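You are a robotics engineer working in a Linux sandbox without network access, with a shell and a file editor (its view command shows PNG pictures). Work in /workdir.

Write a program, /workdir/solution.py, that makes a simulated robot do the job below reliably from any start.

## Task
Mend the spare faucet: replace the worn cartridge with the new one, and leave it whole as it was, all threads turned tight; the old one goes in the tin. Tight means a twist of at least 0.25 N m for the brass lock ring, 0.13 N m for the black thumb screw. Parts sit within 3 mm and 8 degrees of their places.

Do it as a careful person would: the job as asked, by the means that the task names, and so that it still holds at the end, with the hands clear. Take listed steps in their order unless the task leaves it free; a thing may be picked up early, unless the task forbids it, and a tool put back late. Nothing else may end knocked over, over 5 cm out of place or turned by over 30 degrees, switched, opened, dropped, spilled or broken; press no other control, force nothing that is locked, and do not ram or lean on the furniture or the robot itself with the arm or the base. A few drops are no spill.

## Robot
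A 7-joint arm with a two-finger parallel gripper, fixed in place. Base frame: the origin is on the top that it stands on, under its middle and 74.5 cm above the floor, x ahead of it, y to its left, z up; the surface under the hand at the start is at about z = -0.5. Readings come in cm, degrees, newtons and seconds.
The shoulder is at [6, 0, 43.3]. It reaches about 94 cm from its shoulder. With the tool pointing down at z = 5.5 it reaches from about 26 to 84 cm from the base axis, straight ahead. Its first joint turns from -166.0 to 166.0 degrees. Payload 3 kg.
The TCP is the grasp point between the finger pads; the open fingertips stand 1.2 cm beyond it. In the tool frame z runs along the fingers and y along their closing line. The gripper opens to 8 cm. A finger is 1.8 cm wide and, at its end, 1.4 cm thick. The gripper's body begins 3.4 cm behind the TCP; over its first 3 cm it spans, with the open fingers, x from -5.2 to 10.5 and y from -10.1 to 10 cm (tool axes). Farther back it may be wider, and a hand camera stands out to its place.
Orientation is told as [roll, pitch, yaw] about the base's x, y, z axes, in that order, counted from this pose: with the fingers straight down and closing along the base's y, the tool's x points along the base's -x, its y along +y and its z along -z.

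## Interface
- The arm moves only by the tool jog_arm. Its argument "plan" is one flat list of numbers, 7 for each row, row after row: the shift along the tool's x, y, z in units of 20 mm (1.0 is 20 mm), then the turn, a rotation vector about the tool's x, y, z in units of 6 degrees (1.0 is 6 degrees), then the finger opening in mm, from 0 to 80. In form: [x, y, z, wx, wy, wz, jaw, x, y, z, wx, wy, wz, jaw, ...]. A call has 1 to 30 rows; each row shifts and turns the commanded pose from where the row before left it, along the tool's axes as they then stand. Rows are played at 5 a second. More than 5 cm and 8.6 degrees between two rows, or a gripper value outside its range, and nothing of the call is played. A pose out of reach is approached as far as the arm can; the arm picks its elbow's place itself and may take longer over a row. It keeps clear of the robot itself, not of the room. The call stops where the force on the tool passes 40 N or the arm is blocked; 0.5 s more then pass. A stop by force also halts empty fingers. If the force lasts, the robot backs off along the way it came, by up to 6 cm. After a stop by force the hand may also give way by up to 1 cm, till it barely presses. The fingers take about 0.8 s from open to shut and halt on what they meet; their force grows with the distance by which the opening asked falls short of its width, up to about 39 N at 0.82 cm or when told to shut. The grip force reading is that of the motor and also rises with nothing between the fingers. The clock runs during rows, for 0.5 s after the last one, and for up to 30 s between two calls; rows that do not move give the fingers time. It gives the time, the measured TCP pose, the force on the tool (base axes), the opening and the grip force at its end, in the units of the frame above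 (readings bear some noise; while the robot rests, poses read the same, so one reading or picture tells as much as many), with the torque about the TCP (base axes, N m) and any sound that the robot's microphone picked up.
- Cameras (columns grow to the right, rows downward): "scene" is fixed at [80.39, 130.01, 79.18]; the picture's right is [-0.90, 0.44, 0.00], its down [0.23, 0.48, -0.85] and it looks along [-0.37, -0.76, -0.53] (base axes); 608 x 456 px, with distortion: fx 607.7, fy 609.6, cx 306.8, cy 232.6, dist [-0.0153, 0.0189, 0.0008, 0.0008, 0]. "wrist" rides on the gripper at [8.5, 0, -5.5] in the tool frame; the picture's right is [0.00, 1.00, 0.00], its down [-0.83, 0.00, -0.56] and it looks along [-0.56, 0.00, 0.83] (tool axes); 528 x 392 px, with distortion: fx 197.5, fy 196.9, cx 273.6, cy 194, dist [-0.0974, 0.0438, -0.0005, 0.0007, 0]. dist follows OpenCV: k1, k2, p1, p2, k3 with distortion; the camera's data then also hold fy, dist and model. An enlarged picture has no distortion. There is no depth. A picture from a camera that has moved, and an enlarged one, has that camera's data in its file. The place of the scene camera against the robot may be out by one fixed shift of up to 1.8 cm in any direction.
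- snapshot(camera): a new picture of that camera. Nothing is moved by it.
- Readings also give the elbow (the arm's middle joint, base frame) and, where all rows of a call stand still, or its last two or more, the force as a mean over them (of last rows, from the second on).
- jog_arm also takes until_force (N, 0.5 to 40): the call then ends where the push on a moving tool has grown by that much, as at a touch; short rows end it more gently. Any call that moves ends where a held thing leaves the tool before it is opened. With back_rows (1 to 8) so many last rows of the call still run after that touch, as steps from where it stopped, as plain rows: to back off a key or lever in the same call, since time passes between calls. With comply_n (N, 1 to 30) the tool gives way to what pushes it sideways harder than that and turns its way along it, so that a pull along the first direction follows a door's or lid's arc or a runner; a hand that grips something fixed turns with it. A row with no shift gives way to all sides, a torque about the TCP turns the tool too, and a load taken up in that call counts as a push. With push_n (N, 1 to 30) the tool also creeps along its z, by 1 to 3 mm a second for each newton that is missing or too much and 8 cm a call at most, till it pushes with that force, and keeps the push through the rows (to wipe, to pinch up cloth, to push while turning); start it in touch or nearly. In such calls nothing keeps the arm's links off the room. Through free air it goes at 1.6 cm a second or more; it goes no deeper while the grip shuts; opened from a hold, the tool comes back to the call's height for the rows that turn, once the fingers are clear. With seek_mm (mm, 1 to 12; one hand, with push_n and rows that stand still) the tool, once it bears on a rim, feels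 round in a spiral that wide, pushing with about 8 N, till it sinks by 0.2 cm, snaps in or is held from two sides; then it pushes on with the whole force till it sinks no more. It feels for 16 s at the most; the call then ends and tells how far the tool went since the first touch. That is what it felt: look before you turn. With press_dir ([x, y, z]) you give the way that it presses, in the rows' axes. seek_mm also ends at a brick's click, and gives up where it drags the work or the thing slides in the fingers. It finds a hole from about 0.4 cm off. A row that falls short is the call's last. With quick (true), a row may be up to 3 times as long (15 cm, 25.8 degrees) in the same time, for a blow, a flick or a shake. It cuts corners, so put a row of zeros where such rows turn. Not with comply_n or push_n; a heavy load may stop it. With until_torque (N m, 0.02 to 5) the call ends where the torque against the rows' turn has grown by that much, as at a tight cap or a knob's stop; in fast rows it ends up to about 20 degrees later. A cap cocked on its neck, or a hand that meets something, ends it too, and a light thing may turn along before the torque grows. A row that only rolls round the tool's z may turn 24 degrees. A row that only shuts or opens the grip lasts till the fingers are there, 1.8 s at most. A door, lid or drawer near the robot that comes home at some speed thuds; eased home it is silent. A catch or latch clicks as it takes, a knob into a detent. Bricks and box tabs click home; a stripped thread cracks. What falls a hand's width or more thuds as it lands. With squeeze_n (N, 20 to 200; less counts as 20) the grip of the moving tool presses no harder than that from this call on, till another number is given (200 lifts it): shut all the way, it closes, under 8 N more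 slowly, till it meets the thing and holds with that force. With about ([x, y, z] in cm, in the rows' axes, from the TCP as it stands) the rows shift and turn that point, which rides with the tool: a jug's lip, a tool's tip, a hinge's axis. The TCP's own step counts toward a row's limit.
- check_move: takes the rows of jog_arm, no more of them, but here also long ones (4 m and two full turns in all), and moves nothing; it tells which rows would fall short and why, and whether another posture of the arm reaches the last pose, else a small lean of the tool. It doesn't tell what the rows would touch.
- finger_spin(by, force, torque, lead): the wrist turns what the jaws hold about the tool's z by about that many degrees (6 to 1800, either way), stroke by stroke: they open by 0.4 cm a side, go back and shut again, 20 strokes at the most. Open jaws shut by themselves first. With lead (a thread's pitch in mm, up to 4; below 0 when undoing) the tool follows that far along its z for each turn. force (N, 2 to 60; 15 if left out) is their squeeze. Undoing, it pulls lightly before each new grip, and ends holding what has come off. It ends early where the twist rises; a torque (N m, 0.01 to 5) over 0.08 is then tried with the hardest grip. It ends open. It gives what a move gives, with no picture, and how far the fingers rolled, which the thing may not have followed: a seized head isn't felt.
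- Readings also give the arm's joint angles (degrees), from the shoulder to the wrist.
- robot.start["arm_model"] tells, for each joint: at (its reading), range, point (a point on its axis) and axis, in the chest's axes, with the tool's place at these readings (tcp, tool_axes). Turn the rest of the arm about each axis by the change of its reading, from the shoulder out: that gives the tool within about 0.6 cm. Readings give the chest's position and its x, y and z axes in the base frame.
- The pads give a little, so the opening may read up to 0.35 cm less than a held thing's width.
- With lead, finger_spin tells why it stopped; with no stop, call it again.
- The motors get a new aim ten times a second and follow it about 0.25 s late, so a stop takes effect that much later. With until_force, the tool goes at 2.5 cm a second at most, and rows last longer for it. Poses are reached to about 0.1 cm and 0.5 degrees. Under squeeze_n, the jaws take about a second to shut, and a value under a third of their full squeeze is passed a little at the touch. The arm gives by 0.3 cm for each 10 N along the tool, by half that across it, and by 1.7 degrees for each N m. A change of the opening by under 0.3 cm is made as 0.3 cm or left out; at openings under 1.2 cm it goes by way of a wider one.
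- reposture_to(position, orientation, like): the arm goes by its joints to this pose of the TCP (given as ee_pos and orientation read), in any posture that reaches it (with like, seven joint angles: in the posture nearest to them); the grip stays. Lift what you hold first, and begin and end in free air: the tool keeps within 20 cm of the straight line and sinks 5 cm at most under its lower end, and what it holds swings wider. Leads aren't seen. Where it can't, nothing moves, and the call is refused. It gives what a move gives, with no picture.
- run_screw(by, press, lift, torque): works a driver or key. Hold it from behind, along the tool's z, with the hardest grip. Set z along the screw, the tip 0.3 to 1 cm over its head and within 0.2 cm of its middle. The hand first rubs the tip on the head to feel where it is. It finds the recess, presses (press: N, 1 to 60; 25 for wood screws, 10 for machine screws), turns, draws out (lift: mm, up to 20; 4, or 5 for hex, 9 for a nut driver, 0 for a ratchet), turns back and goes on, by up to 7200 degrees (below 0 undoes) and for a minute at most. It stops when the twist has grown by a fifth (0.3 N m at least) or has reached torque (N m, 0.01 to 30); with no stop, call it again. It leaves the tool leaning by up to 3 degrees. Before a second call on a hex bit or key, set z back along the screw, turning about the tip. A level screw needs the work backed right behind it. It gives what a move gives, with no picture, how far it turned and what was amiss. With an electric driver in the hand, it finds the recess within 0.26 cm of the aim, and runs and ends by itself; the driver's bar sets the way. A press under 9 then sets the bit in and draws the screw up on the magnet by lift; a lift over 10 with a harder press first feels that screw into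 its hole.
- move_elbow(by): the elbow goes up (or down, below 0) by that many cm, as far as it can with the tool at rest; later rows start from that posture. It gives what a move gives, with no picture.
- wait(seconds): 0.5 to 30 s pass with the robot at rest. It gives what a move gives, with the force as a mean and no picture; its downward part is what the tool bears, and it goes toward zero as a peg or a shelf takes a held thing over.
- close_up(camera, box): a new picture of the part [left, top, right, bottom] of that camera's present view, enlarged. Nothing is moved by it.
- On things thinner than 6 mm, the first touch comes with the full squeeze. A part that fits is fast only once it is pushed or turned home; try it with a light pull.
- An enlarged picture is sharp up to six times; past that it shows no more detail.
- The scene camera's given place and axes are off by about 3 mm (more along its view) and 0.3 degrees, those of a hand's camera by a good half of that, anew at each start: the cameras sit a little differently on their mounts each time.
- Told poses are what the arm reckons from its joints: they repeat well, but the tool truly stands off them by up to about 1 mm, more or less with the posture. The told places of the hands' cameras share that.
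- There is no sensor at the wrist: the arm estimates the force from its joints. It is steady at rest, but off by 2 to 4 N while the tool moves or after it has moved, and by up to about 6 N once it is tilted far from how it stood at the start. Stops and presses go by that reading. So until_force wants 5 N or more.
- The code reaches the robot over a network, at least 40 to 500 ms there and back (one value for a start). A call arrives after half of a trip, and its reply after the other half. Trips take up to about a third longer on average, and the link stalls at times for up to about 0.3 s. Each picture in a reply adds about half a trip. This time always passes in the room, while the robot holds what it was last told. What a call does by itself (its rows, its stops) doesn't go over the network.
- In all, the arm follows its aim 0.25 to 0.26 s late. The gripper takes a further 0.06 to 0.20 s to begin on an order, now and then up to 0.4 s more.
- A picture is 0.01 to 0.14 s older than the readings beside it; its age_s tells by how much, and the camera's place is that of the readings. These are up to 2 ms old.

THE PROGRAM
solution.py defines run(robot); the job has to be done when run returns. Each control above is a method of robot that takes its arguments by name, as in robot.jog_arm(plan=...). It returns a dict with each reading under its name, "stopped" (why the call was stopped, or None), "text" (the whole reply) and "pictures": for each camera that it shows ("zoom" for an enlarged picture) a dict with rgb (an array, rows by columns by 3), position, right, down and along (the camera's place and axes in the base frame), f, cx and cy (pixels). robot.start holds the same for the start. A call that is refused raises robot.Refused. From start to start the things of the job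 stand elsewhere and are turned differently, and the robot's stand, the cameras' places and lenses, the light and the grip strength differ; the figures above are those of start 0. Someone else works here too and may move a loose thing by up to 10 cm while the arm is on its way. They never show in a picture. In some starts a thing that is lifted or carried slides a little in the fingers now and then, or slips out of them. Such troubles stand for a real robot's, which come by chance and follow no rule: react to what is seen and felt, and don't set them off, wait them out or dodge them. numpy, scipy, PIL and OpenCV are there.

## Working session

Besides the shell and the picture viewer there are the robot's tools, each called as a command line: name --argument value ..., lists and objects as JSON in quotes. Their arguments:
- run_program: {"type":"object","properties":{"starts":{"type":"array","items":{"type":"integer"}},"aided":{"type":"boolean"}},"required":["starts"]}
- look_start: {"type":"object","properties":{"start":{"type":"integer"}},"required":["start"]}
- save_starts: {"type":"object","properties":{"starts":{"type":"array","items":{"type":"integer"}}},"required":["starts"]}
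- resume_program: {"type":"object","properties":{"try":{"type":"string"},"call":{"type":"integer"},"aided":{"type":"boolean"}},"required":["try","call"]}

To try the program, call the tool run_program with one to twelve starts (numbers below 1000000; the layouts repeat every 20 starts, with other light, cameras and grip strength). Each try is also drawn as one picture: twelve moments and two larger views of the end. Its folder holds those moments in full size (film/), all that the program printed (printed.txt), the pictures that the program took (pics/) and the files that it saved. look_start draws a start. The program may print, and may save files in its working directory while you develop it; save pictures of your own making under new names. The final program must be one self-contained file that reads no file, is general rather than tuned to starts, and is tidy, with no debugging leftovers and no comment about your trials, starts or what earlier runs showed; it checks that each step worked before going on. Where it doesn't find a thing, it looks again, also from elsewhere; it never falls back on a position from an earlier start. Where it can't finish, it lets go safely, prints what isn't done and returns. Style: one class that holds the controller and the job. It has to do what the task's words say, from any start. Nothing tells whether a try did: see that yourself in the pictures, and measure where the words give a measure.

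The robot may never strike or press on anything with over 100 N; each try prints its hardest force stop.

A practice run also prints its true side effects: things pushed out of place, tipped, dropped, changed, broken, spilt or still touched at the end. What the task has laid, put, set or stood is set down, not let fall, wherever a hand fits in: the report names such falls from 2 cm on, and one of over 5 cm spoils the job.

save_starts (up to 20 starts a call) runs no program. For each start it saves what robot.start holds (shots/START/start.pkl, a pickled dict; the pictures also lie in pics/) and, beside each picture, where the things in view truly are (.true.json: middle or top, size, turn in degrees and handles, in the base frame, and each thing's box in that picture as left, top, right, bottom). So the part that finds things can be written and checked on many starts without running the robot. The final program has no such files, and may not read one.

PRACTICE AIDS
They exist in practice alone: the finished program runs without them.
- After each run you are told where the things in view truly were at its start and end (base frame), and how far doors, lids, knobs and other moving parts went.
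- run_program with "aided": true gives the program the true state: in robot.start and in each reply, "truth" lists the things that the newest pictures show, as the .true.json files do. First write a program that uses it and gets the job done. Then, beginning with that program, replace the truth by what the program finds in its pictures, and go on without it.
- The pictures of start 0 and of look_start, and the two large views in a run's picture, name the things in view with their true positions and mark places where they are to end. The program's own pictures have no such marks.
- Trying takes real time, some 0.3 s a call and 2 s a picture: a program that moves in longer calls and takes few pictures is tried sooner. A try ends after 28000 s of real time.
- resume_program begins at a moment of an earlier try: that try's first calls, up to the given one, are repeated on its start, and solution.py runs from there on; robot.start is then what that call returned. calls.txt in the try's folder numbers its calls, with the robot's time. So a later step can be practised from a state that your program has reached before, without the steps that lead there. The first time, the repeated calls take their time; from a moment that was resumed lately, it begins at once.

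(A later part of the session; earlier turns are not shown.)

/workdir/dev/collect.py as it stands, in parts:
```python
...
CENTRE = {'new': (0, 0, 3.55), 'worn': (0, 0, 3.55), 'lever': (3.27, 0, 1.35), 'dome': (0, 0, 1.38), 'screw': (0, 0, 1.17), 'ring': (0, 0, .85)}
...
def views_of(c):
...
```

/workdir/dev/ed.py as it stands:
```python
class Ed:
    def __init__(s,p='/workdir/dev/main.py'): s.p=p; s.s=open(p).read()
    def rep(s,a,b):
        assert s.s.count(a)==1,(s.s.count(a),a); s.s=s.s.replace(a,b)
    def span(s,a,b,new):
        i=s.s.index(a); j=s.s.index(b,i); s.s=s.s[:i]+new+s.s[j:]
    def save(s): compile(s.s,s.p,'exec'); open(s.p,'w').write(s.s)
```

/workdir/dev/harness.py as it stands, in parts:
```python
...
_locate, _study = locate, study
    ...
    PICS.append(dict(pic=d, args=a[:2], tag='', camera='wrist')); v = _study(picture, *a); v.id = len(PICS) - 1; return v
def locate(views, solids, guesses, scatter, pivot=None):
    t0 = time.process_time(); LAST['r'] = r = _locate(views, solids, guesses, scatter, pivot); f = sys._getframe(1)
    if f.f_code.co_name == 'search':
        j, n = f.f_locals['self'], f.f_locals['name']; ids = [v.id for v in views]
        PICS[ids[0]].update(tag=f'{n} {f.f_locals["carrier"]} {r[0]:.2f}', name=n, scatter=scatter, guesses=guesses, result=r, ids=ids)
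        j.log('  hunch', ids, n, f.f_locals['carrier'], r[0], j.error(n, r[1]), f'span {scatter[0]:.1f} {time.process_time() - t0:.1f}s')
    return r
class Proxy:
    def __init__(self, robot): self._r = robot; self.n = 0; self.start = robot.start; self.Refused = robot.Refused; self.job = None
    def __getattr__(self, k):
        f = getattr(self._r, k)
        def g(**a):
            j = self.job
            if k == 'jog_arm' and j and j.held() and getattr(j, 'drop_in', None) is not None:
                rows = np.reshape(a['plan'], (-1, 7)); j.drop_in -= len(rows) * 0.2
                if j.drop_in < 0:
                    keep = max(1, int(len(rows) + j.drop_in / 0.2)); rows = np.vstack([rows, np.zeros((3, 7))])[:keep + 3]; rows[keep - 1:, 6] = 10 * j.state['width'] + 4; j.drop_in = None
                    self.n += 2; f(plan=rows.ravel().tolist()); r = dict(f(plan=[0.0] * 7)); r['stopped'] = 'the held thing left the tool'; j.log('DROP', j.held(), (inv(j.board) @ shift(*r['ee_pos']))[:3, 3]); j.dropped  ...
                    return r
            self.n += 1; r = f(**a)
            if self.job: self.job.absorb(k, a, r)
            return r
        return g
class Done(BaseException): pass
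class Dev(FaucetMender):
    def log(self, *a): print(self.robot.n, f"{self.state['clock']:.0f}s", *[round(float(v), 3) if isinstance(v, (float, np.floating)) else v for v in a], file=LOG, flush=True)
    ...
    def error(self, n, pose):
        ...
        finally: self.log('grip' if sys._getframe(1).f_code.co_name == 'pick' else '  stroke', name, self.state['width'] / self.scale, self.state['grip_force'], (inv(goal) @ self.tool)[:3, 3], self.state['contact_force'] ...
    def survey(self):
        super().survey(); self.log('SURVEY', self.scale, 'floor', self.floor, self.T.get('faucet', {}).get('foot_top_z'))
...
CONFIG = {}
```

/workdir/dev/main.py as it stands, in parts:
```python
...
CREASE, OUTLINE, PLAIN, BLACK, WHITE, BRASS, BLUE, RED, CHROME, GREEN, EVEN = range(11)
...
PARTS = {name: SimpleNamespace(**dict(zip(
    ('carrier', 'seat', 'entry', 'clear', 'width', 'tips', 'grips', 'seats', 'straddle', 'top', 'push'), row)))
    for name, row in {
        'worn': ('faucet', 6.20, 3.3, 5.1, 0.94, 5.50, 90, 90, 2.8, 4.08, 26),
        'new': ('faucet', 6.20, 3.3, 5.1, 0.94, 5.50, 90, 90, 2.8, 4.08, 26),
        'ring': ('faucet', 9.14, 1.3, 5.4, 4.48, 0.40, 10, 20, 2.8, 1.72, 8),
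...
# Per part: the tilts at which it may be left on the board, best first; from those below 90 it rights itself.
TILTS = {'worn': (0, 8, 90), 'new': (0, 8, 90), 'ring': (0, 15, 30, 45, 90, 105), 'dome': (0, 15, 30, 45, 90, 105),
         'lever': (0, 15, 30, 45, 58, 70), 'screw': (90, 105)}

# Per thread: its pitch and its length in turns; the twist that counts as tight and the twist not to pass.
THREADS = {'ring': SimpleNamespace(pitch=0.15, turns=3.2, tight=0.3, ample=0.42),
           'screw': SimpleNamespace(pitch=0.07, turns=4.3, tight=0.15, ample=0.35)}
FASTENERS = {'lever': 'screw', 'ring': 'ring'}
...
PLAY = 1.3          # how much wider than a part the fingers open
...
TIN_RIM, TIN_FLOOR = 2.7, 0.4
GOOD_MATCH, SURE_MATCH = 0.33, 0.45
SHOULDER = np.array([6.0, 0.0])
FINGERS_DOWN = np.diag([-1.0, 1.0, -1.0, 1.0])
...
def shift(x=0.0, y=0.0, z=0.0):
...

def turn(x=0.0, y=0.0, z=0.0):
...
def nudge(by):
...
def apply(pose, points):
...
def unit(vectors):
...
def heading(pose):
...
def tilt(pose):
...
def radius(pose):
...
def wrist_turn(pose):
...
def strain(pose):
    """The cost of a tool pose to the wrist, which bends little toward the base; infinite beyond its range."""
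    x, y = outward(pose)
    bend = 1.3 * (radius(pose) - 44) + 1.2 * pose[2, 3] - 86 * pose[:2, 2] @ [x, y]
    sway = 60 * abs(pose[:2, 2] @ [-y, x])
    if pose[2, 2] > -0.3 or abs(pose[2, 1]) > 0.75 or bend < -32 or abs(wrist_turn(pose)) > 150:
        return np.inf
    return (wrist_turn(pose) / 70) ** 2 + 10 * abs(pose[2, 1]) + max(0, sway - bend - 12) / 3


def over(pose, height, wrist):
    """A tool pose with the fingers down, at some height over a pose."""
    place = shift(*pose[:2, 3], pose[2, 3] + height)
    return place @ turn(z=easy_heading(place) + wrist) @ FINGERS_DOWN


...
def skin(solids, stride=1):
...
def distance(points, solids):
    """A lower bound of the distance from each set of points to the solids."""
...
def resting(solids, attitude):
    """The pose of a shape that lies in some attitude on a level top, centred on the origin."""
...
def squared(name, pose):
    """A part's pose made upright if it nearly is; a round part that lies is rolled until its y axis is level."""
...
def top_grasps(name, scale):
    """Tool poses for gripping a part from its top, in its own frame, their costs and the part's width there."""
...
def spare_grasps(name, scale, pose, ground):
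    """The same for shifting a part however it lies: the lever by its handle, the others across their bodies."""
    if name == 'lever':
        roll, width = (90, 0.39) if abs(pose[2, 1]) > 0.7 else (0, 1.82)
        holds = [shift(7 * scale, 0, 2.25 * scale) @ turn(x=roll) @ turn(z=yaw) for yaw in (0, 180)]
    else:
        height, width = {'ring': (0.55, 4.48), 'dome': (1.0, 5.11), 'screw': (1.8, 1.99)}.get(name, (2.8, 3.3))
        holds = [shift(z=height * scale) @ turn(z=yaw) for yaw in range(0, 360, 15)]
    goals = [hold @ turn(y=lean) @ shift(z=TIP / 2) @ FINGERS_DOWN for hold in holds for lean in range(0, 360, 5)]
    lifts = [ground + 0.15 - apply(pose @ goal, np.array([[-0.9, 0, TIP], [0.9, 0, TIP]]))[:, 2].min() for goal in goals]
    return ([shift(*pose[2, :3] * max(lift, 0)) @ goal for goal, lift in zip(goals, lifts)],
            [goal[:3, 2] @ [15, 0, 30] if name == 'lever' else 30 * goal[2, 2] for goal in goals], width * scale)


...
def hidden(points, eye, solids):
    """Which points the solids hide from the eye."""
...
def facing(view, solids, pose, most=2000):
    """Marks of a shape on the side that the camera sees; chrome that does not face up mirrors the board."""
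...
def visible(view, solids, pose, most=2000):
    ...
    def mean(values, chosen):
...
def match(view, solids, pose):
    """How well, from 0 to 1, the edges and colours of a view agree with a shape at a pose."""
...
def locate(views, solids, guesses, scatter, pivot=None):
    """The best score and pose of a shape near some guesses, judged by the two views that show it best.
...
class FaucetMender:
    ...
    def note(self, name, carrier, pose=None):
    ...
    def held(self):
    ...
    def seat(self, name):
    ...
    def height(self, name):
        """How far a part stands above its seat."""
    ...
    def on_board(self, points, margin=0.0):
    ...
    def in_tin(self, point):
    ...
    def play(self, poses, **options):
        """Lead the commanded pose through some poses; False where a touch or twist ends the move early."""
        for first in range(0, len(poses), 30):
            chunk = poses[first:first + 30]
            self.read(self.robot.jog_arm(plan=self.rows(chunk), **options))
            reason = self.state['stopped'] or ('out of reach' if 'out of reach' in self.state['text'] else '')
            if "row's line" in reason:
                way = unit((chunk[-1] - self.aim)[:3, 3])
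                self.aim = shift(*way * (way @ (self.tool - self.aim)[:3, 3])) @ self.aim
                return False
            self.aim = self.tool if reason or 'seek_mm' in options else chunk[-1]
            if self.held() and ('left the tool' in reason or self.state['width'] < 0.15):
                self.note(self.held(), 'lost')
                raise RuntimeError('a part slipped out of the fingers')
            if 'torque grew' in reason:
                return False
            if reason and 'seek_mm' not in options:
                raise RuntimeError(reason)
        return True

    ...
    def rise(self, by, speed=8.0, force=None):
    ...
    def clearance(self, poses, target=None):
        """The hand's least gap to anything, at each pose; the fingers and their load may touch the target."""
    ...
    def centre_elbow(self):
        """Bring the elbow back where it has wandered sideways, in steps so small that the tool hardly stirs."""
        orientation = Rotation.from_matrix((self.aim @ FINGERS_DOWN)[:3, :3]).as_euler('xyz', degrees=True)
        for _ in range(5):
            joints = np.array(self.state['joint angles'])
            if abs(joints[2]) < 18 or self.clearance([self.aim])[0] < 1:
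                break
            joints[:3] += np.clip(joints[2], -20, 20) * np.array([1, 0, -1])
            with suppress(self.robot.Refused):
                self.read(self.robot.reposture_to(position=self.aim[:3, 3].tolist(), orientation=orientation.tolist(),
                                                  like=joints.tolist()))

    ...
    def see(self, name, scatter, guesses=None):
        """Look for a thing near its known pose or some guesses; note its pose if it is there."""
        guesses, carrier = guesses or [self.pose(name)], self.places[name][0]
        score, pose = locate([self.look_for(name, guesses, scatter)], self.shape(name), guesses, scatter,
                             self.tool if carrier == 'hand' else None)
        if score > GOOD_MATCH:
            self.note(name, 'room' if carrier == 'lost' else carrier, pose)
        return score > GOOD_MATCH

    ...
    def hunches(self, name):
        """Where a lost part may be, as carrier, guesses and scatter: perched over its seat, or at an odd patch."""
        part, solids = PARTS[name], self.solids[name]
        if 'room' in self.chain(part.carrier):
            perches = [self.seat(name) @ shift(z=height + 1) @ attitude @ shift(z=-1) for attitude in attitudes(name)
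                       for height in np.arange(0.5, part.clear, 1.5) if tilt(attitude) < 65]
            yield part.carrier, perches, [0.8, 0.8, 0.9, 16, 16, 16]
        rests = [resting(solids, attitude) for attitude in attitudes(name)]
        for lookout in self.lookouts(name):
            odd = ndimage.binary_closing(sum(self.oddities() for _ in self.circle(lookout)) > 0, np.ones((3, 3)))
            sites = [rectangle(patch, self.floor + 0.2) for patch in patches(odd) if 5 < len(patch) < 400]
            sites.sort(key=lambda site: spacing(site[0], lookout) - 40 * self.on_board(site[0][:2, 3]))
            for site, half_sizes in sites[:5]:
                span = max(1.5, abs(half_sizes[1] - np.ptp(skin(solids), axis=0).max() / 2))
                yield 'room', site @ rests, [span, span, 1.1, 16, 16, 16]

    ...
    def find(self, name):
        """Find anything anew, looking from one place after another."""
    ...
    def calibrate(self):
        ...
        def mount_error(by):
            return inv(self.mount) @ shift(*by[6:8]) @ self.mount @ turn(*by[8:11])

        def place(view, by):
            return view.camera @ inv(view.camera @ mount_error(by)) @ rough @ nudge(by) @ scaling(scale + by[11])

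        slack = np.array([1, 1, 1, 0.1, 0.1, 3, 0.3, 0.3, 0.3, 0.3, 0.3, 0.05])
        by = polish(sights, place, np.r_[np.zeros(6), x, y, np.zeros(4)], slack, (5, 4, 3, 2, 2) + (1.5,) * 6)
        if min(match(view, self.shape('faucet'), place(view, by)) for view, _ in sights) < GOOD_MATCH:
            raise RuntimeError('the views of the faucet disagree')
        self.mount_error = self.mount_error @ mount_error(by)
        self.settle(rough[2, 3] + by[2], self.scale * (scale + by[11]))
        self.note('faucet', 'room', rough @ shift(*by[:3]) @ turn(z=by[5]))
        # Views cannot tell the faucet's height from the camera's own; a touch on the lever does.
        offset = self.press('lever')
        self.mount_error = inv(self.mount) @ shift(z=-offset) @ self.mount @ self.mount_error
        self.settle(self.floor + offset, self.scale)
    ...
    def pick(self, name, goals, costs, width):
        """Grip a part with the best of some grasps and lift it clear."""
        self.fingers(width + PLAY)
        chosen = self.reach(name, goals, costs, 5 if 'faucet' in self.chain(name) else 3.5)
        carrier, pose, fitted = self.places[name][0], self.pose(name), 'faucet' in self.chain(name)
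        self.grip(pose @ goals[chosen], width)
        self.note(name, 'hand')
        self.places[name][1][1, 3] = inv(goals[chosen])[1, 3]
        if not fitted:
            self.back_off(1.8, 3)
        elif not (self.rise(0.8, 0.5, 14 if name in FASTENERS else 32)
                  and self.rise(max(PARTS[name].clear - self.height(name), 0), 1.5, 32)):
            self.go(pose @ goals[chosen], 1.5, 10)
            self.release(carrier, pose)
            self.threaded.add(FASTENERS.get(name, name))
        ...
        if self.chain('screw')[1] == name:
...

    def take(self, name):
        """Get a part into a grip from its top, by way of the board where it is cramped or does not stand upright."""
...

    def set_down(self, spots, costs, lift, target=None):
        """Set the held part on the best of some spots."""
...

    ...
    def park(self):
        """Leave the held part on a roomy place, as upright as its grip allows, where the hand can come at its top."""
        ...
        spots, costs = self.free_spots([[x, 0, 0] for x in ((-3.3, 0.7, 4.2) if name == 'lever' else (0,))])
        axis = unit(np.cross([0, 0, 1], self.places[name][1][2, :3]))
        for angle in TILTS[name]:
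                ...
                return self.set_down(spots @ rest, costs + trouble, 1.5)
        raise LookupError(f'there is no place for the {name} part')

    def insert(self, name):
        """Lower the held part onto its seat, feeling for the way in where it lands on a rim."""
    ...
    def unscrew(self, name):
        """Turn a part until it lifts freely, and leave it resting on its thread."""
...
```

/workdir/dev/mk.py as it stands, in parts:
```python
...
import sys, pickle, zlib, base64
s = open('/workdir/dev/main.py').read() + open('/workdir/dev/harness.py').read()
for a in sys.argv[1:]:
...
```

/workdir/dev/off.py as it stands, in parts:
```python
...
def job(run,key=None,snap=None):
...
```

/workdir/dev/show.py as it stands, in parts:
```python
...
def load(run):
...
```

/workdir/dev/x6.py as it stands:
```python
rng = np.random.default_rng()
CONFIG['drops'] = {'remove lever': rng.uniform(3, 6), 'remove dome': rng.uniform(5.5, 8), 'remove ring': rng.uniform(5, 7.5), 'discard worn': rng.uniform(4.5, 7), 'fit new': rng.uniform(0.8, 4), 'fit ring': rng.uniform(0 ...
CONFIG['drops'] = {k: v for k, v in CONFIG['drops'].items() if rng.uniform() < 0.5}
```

View /workdir/m1.png

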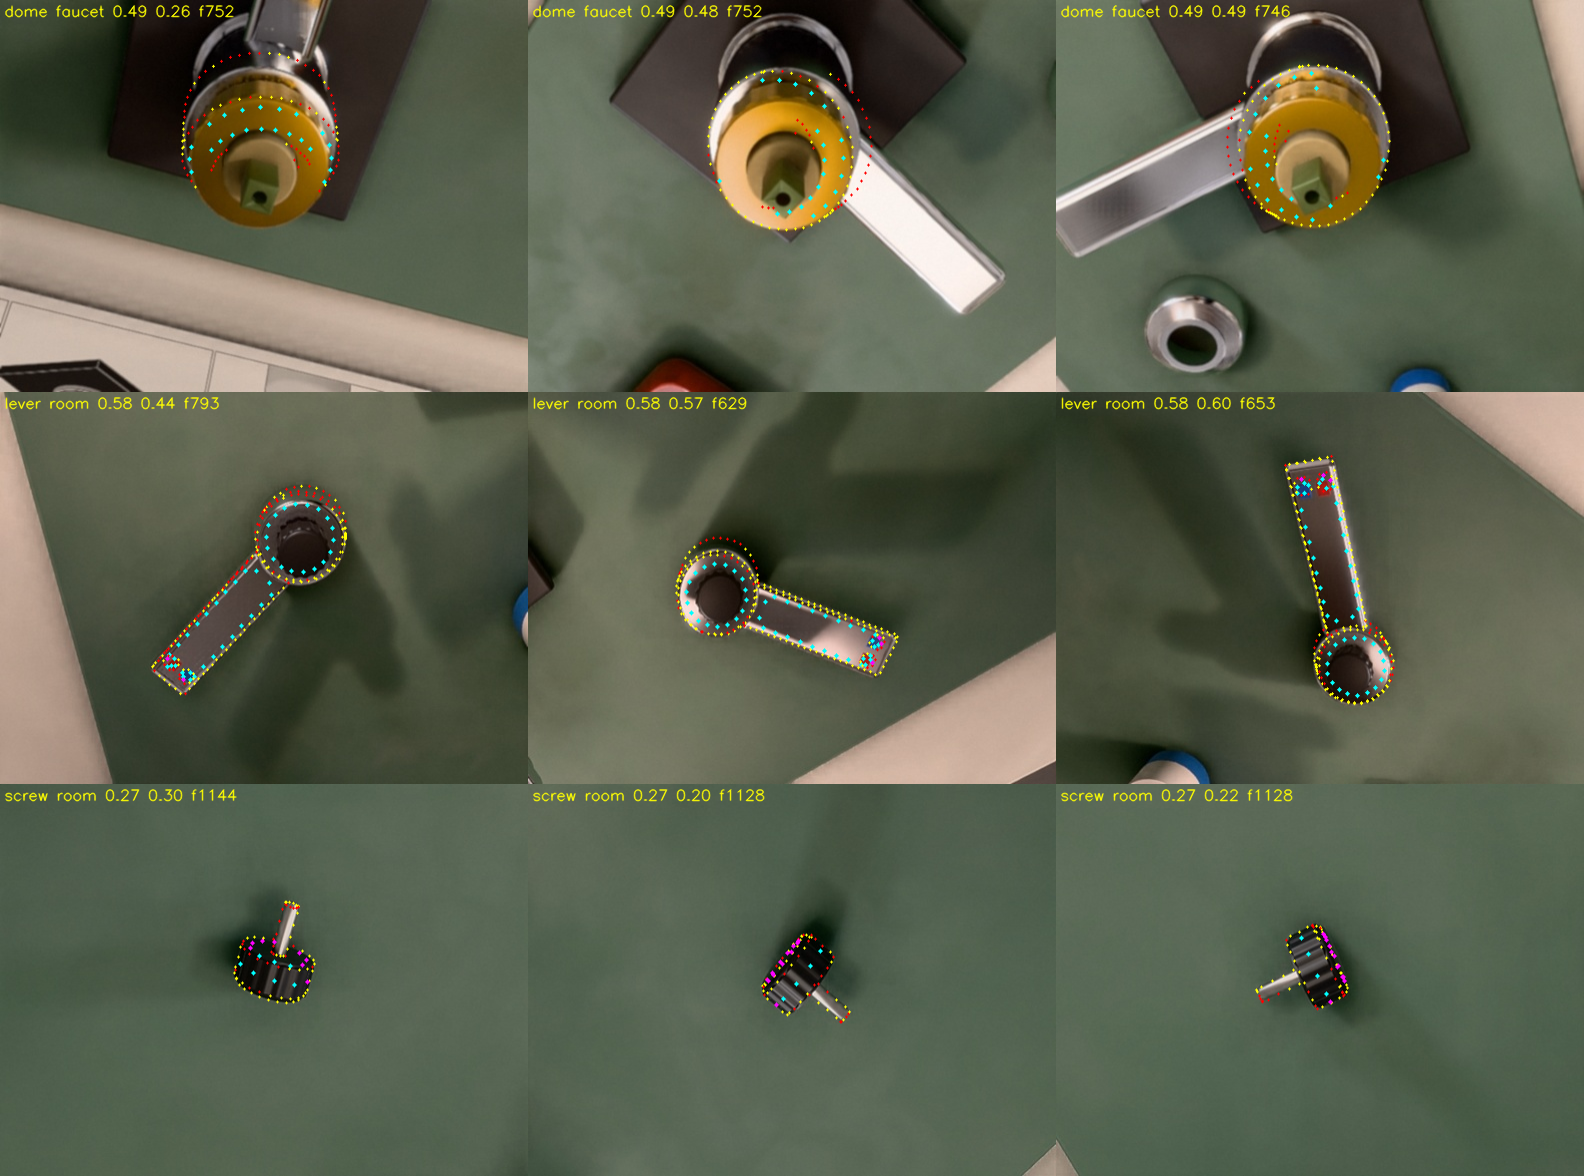

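```bash
cd /workdir && cat > /tmp/e.py <<'E'
import sys; sys.path.insert(0,'dev')
from ed import Ed
e=Ed()
e.span('def facing(view','def visible(','''def facing(view, solids, pose, most=2000):
    """Marks of a shape on the side that the camera sees; glossy faces that do not look up mirror the board."""
    eye = (inv(pose) @ view.camera)[:3, 3]
    marks = np.vstack([solid.marks for solid in solids])
    marks = marks[~np.isin(marks[:, 12], (BLACK, CHROME)) | (marks[:, 6:9] @ pose[2, :3] > 0.5)]
    left, right = ((unit(eye - marks[:, :3]) * marks[:, i:i + 3]).sum(1) > 0.25 * (marks[:, 12] > OUTLINE)
                   for i in (6, 9))
    marks = marks[np.where(marks[:, 12] == OUTLINE, left ^ right, left | right)]
    marks = marks[::len(marks) // most + 1]
    return marks[~hidden(marks[:, :3], eye, solids)]


''')
e.rep("maps[CHROME], maps[GREEN] = ~green, green","maps[CHROME], maps[GREEN] = ~green & ~(maps[BRASS] & (saturation > 0.45)), green")
e.rep("""np.argsort(-scores)[:24 // len(guesses) + 2]]""","""np.argsort(-scores)[:23 // len(guesses) + 1]]""")
e.rep("""            scores = sorted(match(view, solids, outer @ nudge(by) @ inner) for view in views)
            found.append((np.mean(scores[-2:]), outer, by, inner))""","""            scores = sorted(match(view, solids, outer @ nudge(by) @ inner) for view in views)
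            found.append((np.mean(scores + scores[1:]), outer, by, inner))""")
e.rep("near some guesses, judged by the two views that show it best.","near some guesses; the worst of several views counts half.")
e.span('def squared(name, pose):','def top_grasps','')
e.rep('''def chart(view, height):''','''def locate_loose(views, name, solids, guesses, scatter):
    """The same for a part that may lie any way: upright if that fits as well, a round one with its y axis level."""
    score, pose = locate(views, solids, guesses, scatter)
    middle = shift(*skin(solids).mean(0))
    upright = shift(*(pose @ middle)[:3, 3]) @ turn(z=heading(pose)) @ inv(middle)
    rival = locate(views, solids, [upright], [0.5, 0.5, 1, 0, 0, 10])
    if tilt(pose) > 30 and name != 'lever':
        pose = pose @ turn(z=np.degrees(np.arctan2(-pose[2, 1], -pose[2, 0])))
    return rival if rival[0] > 0.94 * score else (score, pose)


def chart(view, height):''')
e.rep("locate(views, self.solids[name], guesses, scatter), carrier))","locate_loose(views, name, self.solids[name], guesses, scatter), carrier))")
e.rep("        pose = squared(name, pose)\n","")
e.save()
E
python3 /tmp/e.py; cat > dev/bench.py <<'E'
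import os; os.environ['OMP_NUM_THREADS']=os.environ['OPENBLAS_NUM_THREADS']='1'
import sys; sys.path.insert(0,'/workdir/dev')
from collect import *
from multiprocessing import Pool
import collections
C=pickle.load(open('/workdir/dev/cases.pkl','rb'))
if len(sys.argv)>1: C=[c for c in C if c['name'] in sys.argv[1:]]
def one(c):
    j,V=views_of(c); n=c['name']; s,p=locate_loose(V,n,j.solids[n],c['guesses'],c['scatter'])
    e=apply(p,np.array([CENTRE[n]])*j.scale)[0]-c['t']['c']
    low=(apply(inv(j.seat(n))@p,skin(j.solids[n][:1]))[:,2].min())
    return s,norm(e),tilt(p),c['t']['tilt'],low,p
if __name__=='__main__':
    R=Pool(2).map(one,C,1); D=collections.defaultdict(list); pickle.dump(R,open('/tmp/bench.pkl','wb'))
    for c,(s,e,t,tt,low,p) in zip(C,R):
        ok=e<0.8 and abs(t-tt)<8; perch='room' not in c['tag']
        D[c['name'],'perch' if perch else 'room',ok].append(f'{s:.2f}'+(f'({low:.1f})' if perch else f'[{tt}]' if tt and ok else ''))
        if c['true'] and not ok: print('FAIL',c['run'],c['i'],c['tag'],f'{s:.2f} {e:.1f} {t:.0f}/{tt}')
    for k in sorted(D): print(*k,' '.join(sorted(D[k])))
E
time python3 dev/bench.py
```

```text
dome perch False 0.20(-0.8) 0.21(-1.8) 0.22(-1.3) 0.23(-1.3) 0.23(-1.6) 0.23(-1.7) 0.23(-1.8) 0.24(-1.6) 0.26(-1.3) 0.26(-1.3) 0.27(-1.8)
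dome perch True 0.65(0.2) 0.72(0.1) 0.74(0.2) 0.75(0.5)
dome room True 0.60 0.60[180] 0.61[180] 0.62 0.62[180] 0.66
lever perch False 0.25(-1.5) 0.27(-1.8) 0.28(-1.8) 0.29(-1.9)
lever perch True 0.57(-0.1) 0.58(0.0) 0.62(-0.1)
lever room True 0.52 0.54 0.57 0.60 0.61[176] 0.62 0.63
new perch True 0.72(3.4)
new room True 0.60 0.62[90] 0.63 0.64 0.64[90] 0.66 0.66[90] 0.67 0.67[90] 0.68 0.69 0.70 0.70 0.70 0.71 0.72 0.72 0.73 0.74 0.74 0.74
ring perch False 0.28(-1.0) 0.29(-0.9) 0.37(-1.5) 0.40(-1.5)
ring perch True 0.62(0.4)
ring room True 0.57[19] 0.60 0.61 0.62 0.66
screw perch False 0.29(-0.7) 0.30(0.3) 0.33(-0.8)
screw perch True 0.50(-0.0) 0.53(-0.1) 0.54(0.2) 0.54(0.4) 0.55(0.5) 0.58(-0.1) 0.59(0.1)
screw room False 0.14 0.16 0.25 0.40
screw room True 0.49[90] 0.51[90] 0.52[180]
worn perch False 0.29(0.8) 0.30(0.5) 0.31(0.8) 0.31(0.9)
worn perch True 0.70(3.0)
worn room True 0.58[90] 0.58[90] 0.62[90] 0.62[90]
real	7m5.373s
user	13m43.497s
sys	0m17.024s
```

```bash
cd /workdir && f() { awk -v a=$2 -v b=$3 '$1>=a && $1<=b' runs/041_start$1/log.txt | grep -E "grip |release|approach|SETBACK|MISS|hunch.* 0\.[456][0-9]* err|PRESS" | sed -E "s/'//g; s/ F-?[0-9]+ L.*//; s/ [0-9.]+s$//; s/^([0-9]+) [0-9]+s/\1/; s/  +/ /g" | cut -c1-120; }; echo "## 52"; f 52 703 940; echo "## 54"; f 54 768 960; echo "## 55"; f 55 889 1000
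```

```text
## 52
703 !! SETBACK a part slipped out of the fingers [fit, insert, reach, approach, approach, travel, play] [96.7, 22.2, -12
722 hunch [114, 115, 116] dome faucet 0.426 err [ 12.79 -11.01 7.65] tilt 22.5/0 span 0.8
748 hunch [120, 121, 122] dome room 0.467 err [ 0.23 -0.01 -0.42] tilt 173.7/0 span 1.5
754 approach 1728 wrist 25 lean 61 gap [0.43] at [ 9.77 -8.49] r 55
758 grip dome 5.081 35.2 [-0.03 0.09 -0.1 ] [2.0, -0.8, 1.2] -142.0
781 approach 160 wrist 73 lean 33 gap [0.51] at [ 0.58 13.36] r 32
782 MISS #126 dome hand 0.0 err [-0.39 -0.17 -0.13] tilt 89.0/94 chg [-0.26 0.01 0.33] [-0.1 -1.1 -0. ]
786 release dome room dz 0.087 [0.9, 0.5, -1.3] tilt 81
816 hunch [128, 129, 130] dome faucet 0.468 err [ 5.54 10.92 7.62] tilt 23.2/180 span 0.8
822 approach 468 wrist -65 lean 16 gap [0.48] at [-5.42 -0.58] r 46
826 grip dome 4.794 29.5 [-0.08 0.06 -0.15] [2.2, 1.0, 6.3] -35.0
826 !! SETBACK the fingers missed a part [fit, take, pick, grip, grip] [62.8, 30.8, 8.4, 131.2, -3.9, 33.4, 21.5]
840 hunch [132, 133, 134] dome faucet 0.461 err [ 5.57 10.89 7.68] tilt 22.0/180 span 0.8
844 approach 468 wrist -27 lean 8 gap [0.32] at [-5.27 -0.45] r 46
848 grip dome 4.496 35.2 [-0.15 -0.12 -0.11] [6.4, -2.0, 1.4] -35.0
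848 !! SETBACK stopped in row 1: the force on the tool passed its limit at 40 N (the readings are from after the stop); 
877 hunch [136, 137, 138] dome faucet 0.414 err [ 5.89 10.73 7.57] tilt 20.8/180 span 0.8
918 hunch [142, 143, 144] dome room 0.643 err [0.07 0.14 0.35] tilt 179.3/180 span 1.5
925 approach 1728 wrist -66 lean 6 gap [1.91] at [-2.09 11.41] r 34
929 grip dome 5.153 35.1 [-0.11 0.1 0.1 ] [1.4, 0.2, -0.9] -35.0
932 !! SETBACK there is no place for the dome part [fit, take, park] [71.1, 33.9, 3.8, 154.8, 1.5, -3.6, 17.9]
935 release dome lost dz 0.0 [1.3, -0.3, 1.7] tilt 180
## 54
768 !! SETBACK a part slipped out of the fingers [fit, insert, reach, approach, approach, travel, play] [15.1, 20.9, 6.0
819 hunch [125, 126, 127] lever room 0.642 err [ 0.05 0.02 -0.17] tilt 0.4/0 yaw -0.2 span 1.5
833 hunch [128, 129, 130] screw lever 0.578 err [-0.05 0.09 0.04] tilt 2.5/0 span 0.8
838 approach 39 wrist 54 lean 10 gap [0.45] at [ 0.5 11.75] r 41
842 grip lever 3.626 34.5 [-0.16 0. -0.02] [1.0, -1.6, 0.0] -171.0
854 release lever faucet dz 0.031 [0.5, -2.6, 1.0] tilt 0
864 PRESS lever -0.001 3
868 approach 18 wrist -3 lean 0 gap [4.65] at [-5.35 -0.04] r 53
871 PRESS screw 0.335 0
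## 55
889 grip screw 1.987 43.4 [ 0.08 0.1 -0.06] [-1.2, -0.3, 1.5] -54.0
901 approach 608 wrist -133 lean 35 gap [0.31] at [ 5.87 14.19] r 40
905 release screw room dz -0.004 [-1.4, 0.8, -0.4] tilt 89
```

```bash
cd /workdir && cat > dev/f.sh <<'E'
awk -v a=$2 -v b=$3 '$1>=a && $1<=b' runs/$1/log.txt | grep -E "${4:-grip |release|approach|SETBACK|MISS|hunch.* 0\.[4567][0-9]* err|PRESS|DROP}" | sed -E "s/'//g; s/ F-?[0-9]+ L.*//; s/ [0-9.]+s$//; s/^([0-9]+) [0-9]+s/\1/; s/  +/ /g" | cut -c1-${5:-130}
E
bash dev/f.sh 041_start50 1090 1192 "grip |release|approach|SETBACK|MISS|hunch.* 0\.[4567][0-9]* err|MOVED|see .*lever"; python3 - <<'E'
import pickle
J=pickle.load(open('/workdir/runs/041_start50/joints.pkl','rb'))
for j in J:
    if 1176<=j[0]<=1186: print(j)
E
bash dev/f.sh 041_start50 195 260 | head -5
```

```text
1093 approach 144 wrist 32 lean 46 gap [0.47] at [ 7.49 13.62] r 38
1094 see #170 lever room 0.663 err [-0.01 -0.03 -0. ] tilt 175.8/176 yaw -0.1 
1097 grip lever 2.07 37.1 [-0.16 0. -0.07] [-3.0, -2.5, 0.3] 91.0
1097 !! SETBACK the fingers missed a part [fit, take, pick, grip, grip] [107.4, 46.0, 8.4, 128.3, -65.2, 53.8, -4.0]
1104 approach 144 wrist 32 lean 46 gap [0.4] at [ 7.55 13.57] r 38
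1105 see #171 lever room 0.647 err [ 0.07 0.02 -0. ] tilt 175.8/176 yaw -0.9 
1108 grip lever 2.07 37.3 [-0.04 0.02 -0.02] [-2.5, -2.7, 0.8] 90.0
1108 !! SETBACK the fingers missed a part [fit, take, pick, grip, grip] [107.2, 46.0, 8.3, 128.2, -64.6, 53.8, -4.1]
1149 hunch [178, 179, 180] lever room 0.673 err [-0.07 -0.07 0.39] tilt 172.4/176 yaw -38.1 span 1.5
1162 approach 144 wrist 31 lean 38 gap [0.3] at [ 7.59 13.49] r 38
1163 see #181 lever room 0.674 err [-0.09 -0.01 0.27] tilt 172.4/176 yaw -38.3 
1166 grip lever 2.061 36.9 [ 0.05 -0.01 -0.17] [-1.4, -2.6, 0.1] 90.0
1168 see #182 lever hand 0.665 err [-0.04 -0.05 0.2 ] tilt 163.8/165 yaw -18.9 chg [-0.05 0.01 0.4 ] [-0.3 -8.6 0.6]
1172 approach 101 wrist 67 lean 68 gap [0.34] at [ 2.97 19.76] r 31
1173 MISS #184 lever hand 0.188 err [ 1.3 0.81 -0.59] tilt 52.2/34 yaw -2.1 chg [-0.3 0.01 -0.19] [-0.1 -5.7 1.1]
1174 see #185 lever hand 0.739 err [ 0.09 0.1 -0.05] tilt 33.1/34 yaw -1.8 chg [0.16 0.02 0.42] [ -0.6 -24.9 -1.8]
1177 release lever room dz 0.167 [0.3, 0.2, 2.4] tilt 59
1179 !! MOVED lever [-2.3 28.6 5.2] [ 1. 30.8 1.4] 0 tool [ 0.15 30.21 9.53]
1180 !! SETBACK stopped in row 3: the arm was blocked (upper arm on something outside); the commanded pose is now the measured one
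1188 !! SETBACK stopped in row 2: the arm was blocked (upper arm on something outside); the commanded pose is now the measured one
(1176, 'jog_arm', [3.5, 64.9, 55.6, 148.7, -46.9, 45.1, -102.8], [36.08, 8.69, 52.5], [0.09, 30.16, 10.13], [1.0, -43.6, -149.3])
(1177, 'jog_arm', [4.2, 65.4, 54.6, 148.1, -47.3, 44.7, -102.9], [36.1, 8.89, 52.09], [0.16, 30.21, 9.53], [1.0, -43.6, -149.3])
(1178, 'jog_arm', [4.2, 65.4, 54.6, 148.1, -47.3, 44.7, -102.9], [36.19, 8.89, 52.09], [0.15, 30.21, 9.53], [1.0, -43.6, -149.3])
(1179, 'jog_arm', [4.2, 65.4, 54.6, 148.1, -47.3, 44.7, -102.9], [36.19, 8.89, 52.09], [0.15, 30.21, 9.52], [1.0, -43.6, -149.3])
(1180, 'jog_arm', [-1.2, 62.5, 62.3, 151.5, -43.2, 48.2, -102.4], [36.0, 6.7, 54.49], [0.1, 30.21, 13.76], [1.0, -43.5, -149.3])
(1181, 'jog_arm', [-1.2, 62.6, 62.3, 151.5, -43.2, 48.2, -102.4], [36.0, 6.7, 54.49], [0.1, 30.2, 13.75], [1.0, -43.6, -149.3])
(1182, 'jog_arm', [-2.5, 65.0, 62.9, 151.3, -45.8, 50.0, -100.3], [36.51, 6.0, 53.21], [-0.06, 30.22, 13.89], [1.0, -43.6, -149.3])
(1183, 'jog_arm', [-2.5, 65.0, 62.9, 151.3, -45.8, 50.0, -100.3], [36.51, 5.98, 53.29], [-0.06, 30.21, 13.88], [1.0, -43.6, -149.3])
(1184, 'jog_arm', [-6.1, 67.4, 66.8, 152.1, -47.0, 53.8, -97.6], [37.0, 4.29, 52.49], [-0.22, 30.21, 15.79], [0.9, -43.6, -149.3])
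(1185, 'jog_arm', [-6.0, 67.3, 66.8, 152.1, -47.0, 53.8, -97.6], [37.0, 4.29, 52.49], [-0.23, 30.2, 15.8], [1.0, -43.6, -149.3])
(1186, 'jog_arm', [-10.1, 66.5, 74.0, 153.9, -42.6, 57.3, -96.7], [36.8, 2.62, 53.8], [-0.29, 30.3, 19.57], [1.0, -43.6, -149.3])
195 DROP lever [ 3.68 13.91 16.76]
195 !! SETBACK a part slipped out of the fingers [remove, park, set_down, approach, approach, travel, play] [72.9, 8.2, 23.4, 161.
236 hunch [38, 39, 40] lever room 0.678 err [-0.07 -0.07 0.21] tilt 175.8/176 yaw 0.2 span 1.5
```

View /workdir/runs/041_start50/film.png

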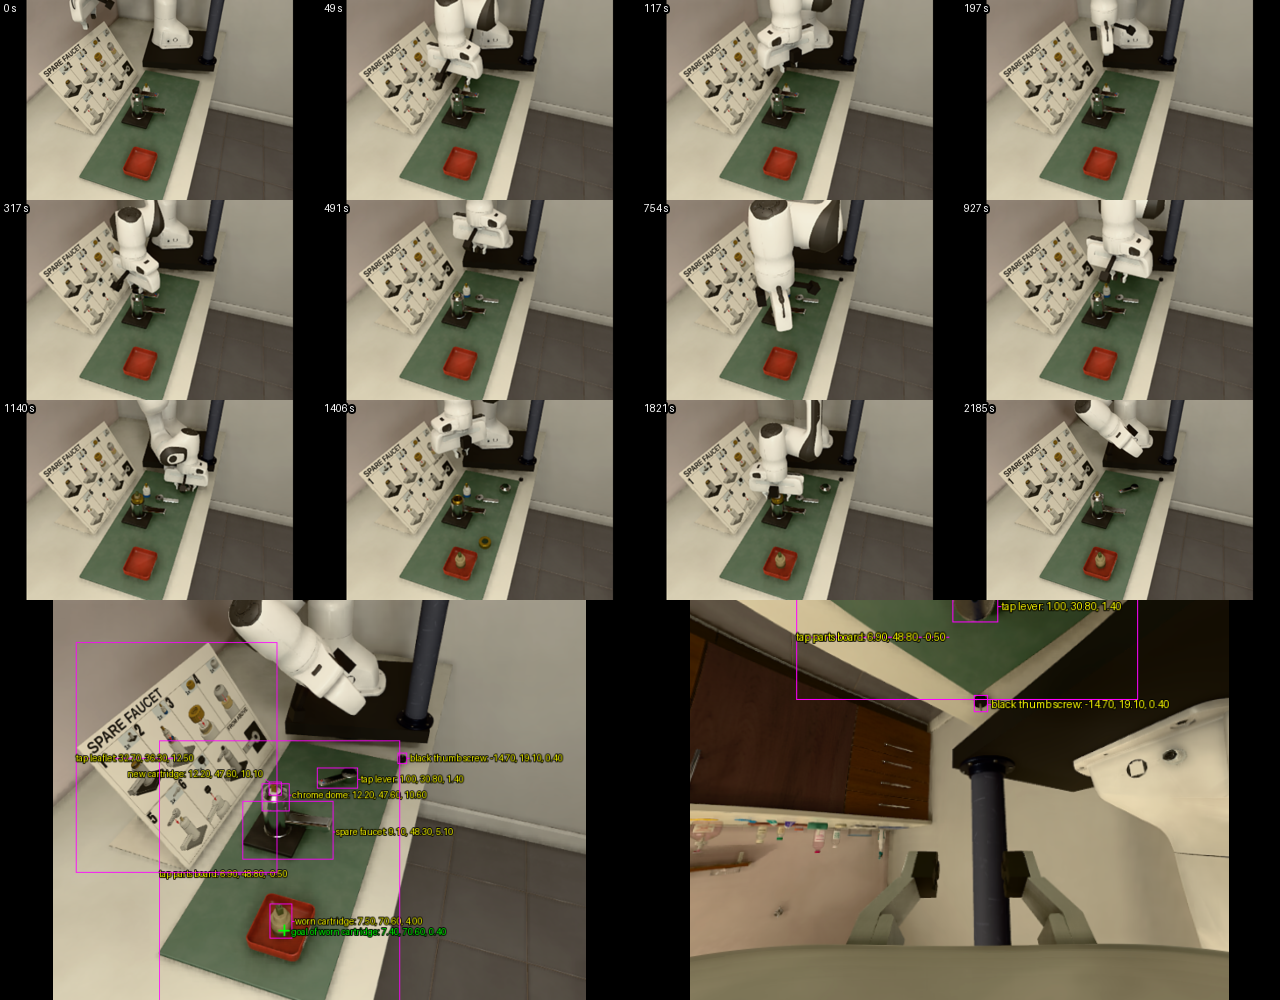

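```bash
cd /workdir && grep -l "MOVED faucet" runs/*/log.txt; cat > /tmp/e.py <<'E'
import sys; sys.path.insert(0,'dev')
from ed import Ed
e=Ed()
e.span("TILTS = {","\n# Per thread","""TILTS = {'worn': (0, 8, 90), 'ring': (0, 15, 30, 45, 90, 105, 180), 'lever': (0, 15, 30, 45, 58, 70, 180),
         'new': (0, 8, 90), 'dome': (0, 15, 30, 45, 90, 105, 180), 'screw': (90, 105, 180)}
""")
e.rep("GOOD_MATCH, SURE_MATCH = 0.33, 0.45","FAIR_MATCH, GOOD_MATCH, SURE_MATCH = 0.33, 0.41, 0.48")
e.s=e.s.replace("score > GOOD_MATCH","score > FAIR_MATCH").replace("for view, _ in sights) < GOOD_MATCH","for view, _ in sights) < FAIR_MATCH")
e.span("    sway = 60 * abs(","def over(","""    cramp = 90 * abs(pose[:2, 2] @ [-y, x]) - bend
    if pose[2, 2] > -0.3 or abs(pose[2, 1]) > 0.75 or cramp > 32 or abs(wrist_turn(pose)) > 150:
        return np.inf
    return (wrist_turn(pose) / 70) ** 2 + 10 * abs(pose[2, 1]) + max(0, cramp - 12) / 3


""")
e.rep("else (0, 1.82)","else (0, 2.0)")
e.rep("[goal[:3, 2] @ [15, 0, 30] if name == 'lever' else 30 * goal[2, 2] for goal in goals]","[goal[:3, 2] @ [25 * (name == 'lever'), 0, 50] for goal in goals]")
e.rep("""            if 'torque grew' in reason:""","""            if 'torque grew' in reason or 'passed its limit' in reason and 'until_force' in options:""")
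e.rep("""        for _ in range(5):
            joints = np.array(self.state['joint angles'])
            if abs(joints[2]) < 18 or self.clearance([self.aim])[0] < 1:
                break
""","""        before = np.inf
        while 18 < abs(self.state['joint angles'][2]) < before - 2 and self.clearance([self.aim])[0] > 1:
            joints = np.array(self.state['joint angles'])
            before = abs(joints[2])
""")
e.rep("""            sites.sort(key=""","""            sites = [site for site in sites if self.on_board(site[0][:2, 3], -15) and 22 < radius(site[0]) < 82]
            sites.sort(key=""")
e.rep("""            finds.append((*locate_loose(views, name, self.solids[name], guesses, scatter), carrier))
            if finds[-1][0] > SURE_MATCH:
                break
""","""            score, pose = locate_loose(views, name, self.solids[name], guesses, scatter)
            if carrier == 'room' or apply(inv(self.seat(name)) @ pose, skin(self.solids[name][:1]))[:, 2].min() > -0.5:
                finds.append((score, pose, carrier))
                if score > SURE_MATCH:
                    break
""")
e.rep("""                  and self.rise(max(PARTS[name].clear - self.height(name), 0), 1.5, 32)):""","""                  and self.rise(max(PARTS[name].clear - self.height(name), 0), 1.5, 32)
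                  and self.state['contact_force'][2] > -9):""")
e.span("    def take(self, name):","    def set_down",'''    def lift(self, name):
        """Pick a part up from its top, or else in any way."""
        try:
            self.pick(name, *top_grasps(name, self.scale))
        except LookupError:
            ground = apply(self.pose(name), skin(self.solids[name]))[:, 2].min()
            self.pick(name, *spare_grasps(name, self.scale, self.pose(name), ground))

    def neighbour(self, name):
        """The loose part that lies nearest to another."""
        gaps = {other: distance(apply(inv(self.pose(other)) @ self.pose(name), skin(self.solids[name])),
                                self.solids[other]) for other in PARTS
                if other != name and self.places[other][0] == 'room' and not self.in_tin(self.pose(other)[:2, 3])}
        if min(gaps.values(), default=np.inf) > 6:
            raise LookupError(f'the hand cannot get at the {name} part')
        return min(gaps, key=gaps.get)

    def take(self, name):
        """Get a part into a grip from its top, making room round it and righting it on the board if need be."""
        if self.setbacks > 1:
            self.find(name)
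        for _ in range(7):
            if FASTENERS.get(name) in self.threaded:
                self.unscrew(FASTENERS[name])
            try:
                self.lift(name)
            except LookupError:
                self.lift(self.neighbour(name))
            if self.held() == name and tilt(FINGERS_DOWN @ self.places[name][1]) < (55 if name == 'screw' else 35):
                return
            self.park()
        raise RuntimeError(f'the {name} part cannot be gripped from its top')

''')
e.span("        axis = unit(np.cross([0, 0, 1], self.places","        raise LookupError(f'there is no place",'''        way = turn(z=np.degrees(np.arctan2(*self.places[name][1][2, 1::-1])))
        regrasps = spots @ shift(z=2) @ way @ turn(y=48) @ FINGERS_DOWN
        for angle in TILTS[name]:
            if angle in (90, 180):
                costs = costs + [min(strain(goal), 50) for goal in regrasps] + 50 * (self.clearance(regrasps) < 0.6)
            with suppress(LookupError):
                return self.set_down(spots @ resting(self.solids[name], way @ turn(y=angle) @ inv(way)), costs, 1.5)
''')
e.save()
h=Ed('dev/harness.py')
h.span("def locate(views, solids","class Proxy","""_loose = locate_loose
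def locate(*a):
    LAST['r'] = r = _locate(*a); return r
def locate_loose(views, n, solids, guesses, scatter):
    t0 = time.process_time(); r = _loose(views, n, solids, guesses, scatter); f = sys._getframe(1)
    j = f.f_locals['self']; ids = [v.id for v in views]
    PICS[ids[0]].update(tag=f'{n} {f.f_locals["carrier"]} {r[0]:.2f}', name=n, scatter=scatter, guesses=guesses, result=r, ids=ids)
    j.log('  hunch', ids[0], n, f.f_locals['carrier'], r[0], j.error(n, r[1]), f'{time.process_time() - t0:.1f}s')
    return r
""")
h.rep("    def survey(self):","""    def pick(self, name, *a):
        super().pick(name, *a); self.log('  lifted', name, self.state['contact_force'])
    def survey(self):""")
h.rep("            self.n += 1; r = f(**a)\n","            if self.n > CONFIG.get('most', 1e9): raise Done()\n            self.n += 1; r = f(**a)\n")
h.save()
E
python3 /tmp/e.py; cat > /tmp/a.py <<'E'
import sys; sys.path.insert(0,'/workdir/dev')
from off import *
P=pickle.load(open('runs/041_start46/pics.pkl','rb'))
S=pickle.load(open('runs/041_start46/states.pkl','rb'))
d=dict(P[-1]['snap']); d['furniture']=S['discard worn'][1]['furniture']; j=job(None,snap=d)
p=[p for p in P if p.get('name')=='worn' and 'ids' in p and p['result'][0]>0.5][-1]['result'][1]
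p=p@turn(z=np.degrees(np.arctan2(-p[2,1],-p[2,0]))); j.note('worn','room',p)
F=inv(j.pose('faucet'))
for n in ('worn','ring','tin','dome'): print(n,(F@j.pose(n))[:3,3],(F@j.pose(n))[:3,2])
for rm in (0,1):
  if rm: j.note('ring','lost')
  for nm,(G,c,w) in (('top',top_grasps('worn',j.scale)),('spare',spare_grasps('worn',j.scale,p,j.floor))):
    j.opening=w+PLAY; G=[p@g for g in G]; G=[g for g in G if strain(g)<np.inf]; cl=j.clearance(G,'worn'); print(nm,len(G),np.sort(cl)[::-1][:5])
E
python3 /tmp/a.py
```

```text
runs/028_start24/log.txt
runs/029_start31/log.txt
runs/041_start44/log.txt
runs/041_start47/log.txt
runs/041_start49/log.txt
runs/041_start51/log.txt
worn [-5.47 -9.1   1.51] [ 0.97 -0.22  0.01]
ring [ -0.98 -13.58  -0.01] [-0. -0.  1.]
tin [  9.25 -20.76  -0.01] [-0. -0.  1.]
dome [14.88 -7.69 -0.01] [-0. -0.  1.]
top 4 [-0.25 -0.25 -0.32 -0.78]
spare 185 [-0.29 -0.42 -0.56 -0.59 -0.66]
top 4 [-0.02 -0.02 -0.02 -0.78]
spare 185 [-0.25 -0.42 -0.56 -0.59 -0.66]
```

```bash
cd /workdir && cat >> dev/x6.py <<'E'
CONFIG['most'] = 1500
CONFIG['stop'] = 'tighten screw'
E
python3 dev/mk.py extra=dev/x6.py
```

```text
(no output)
```

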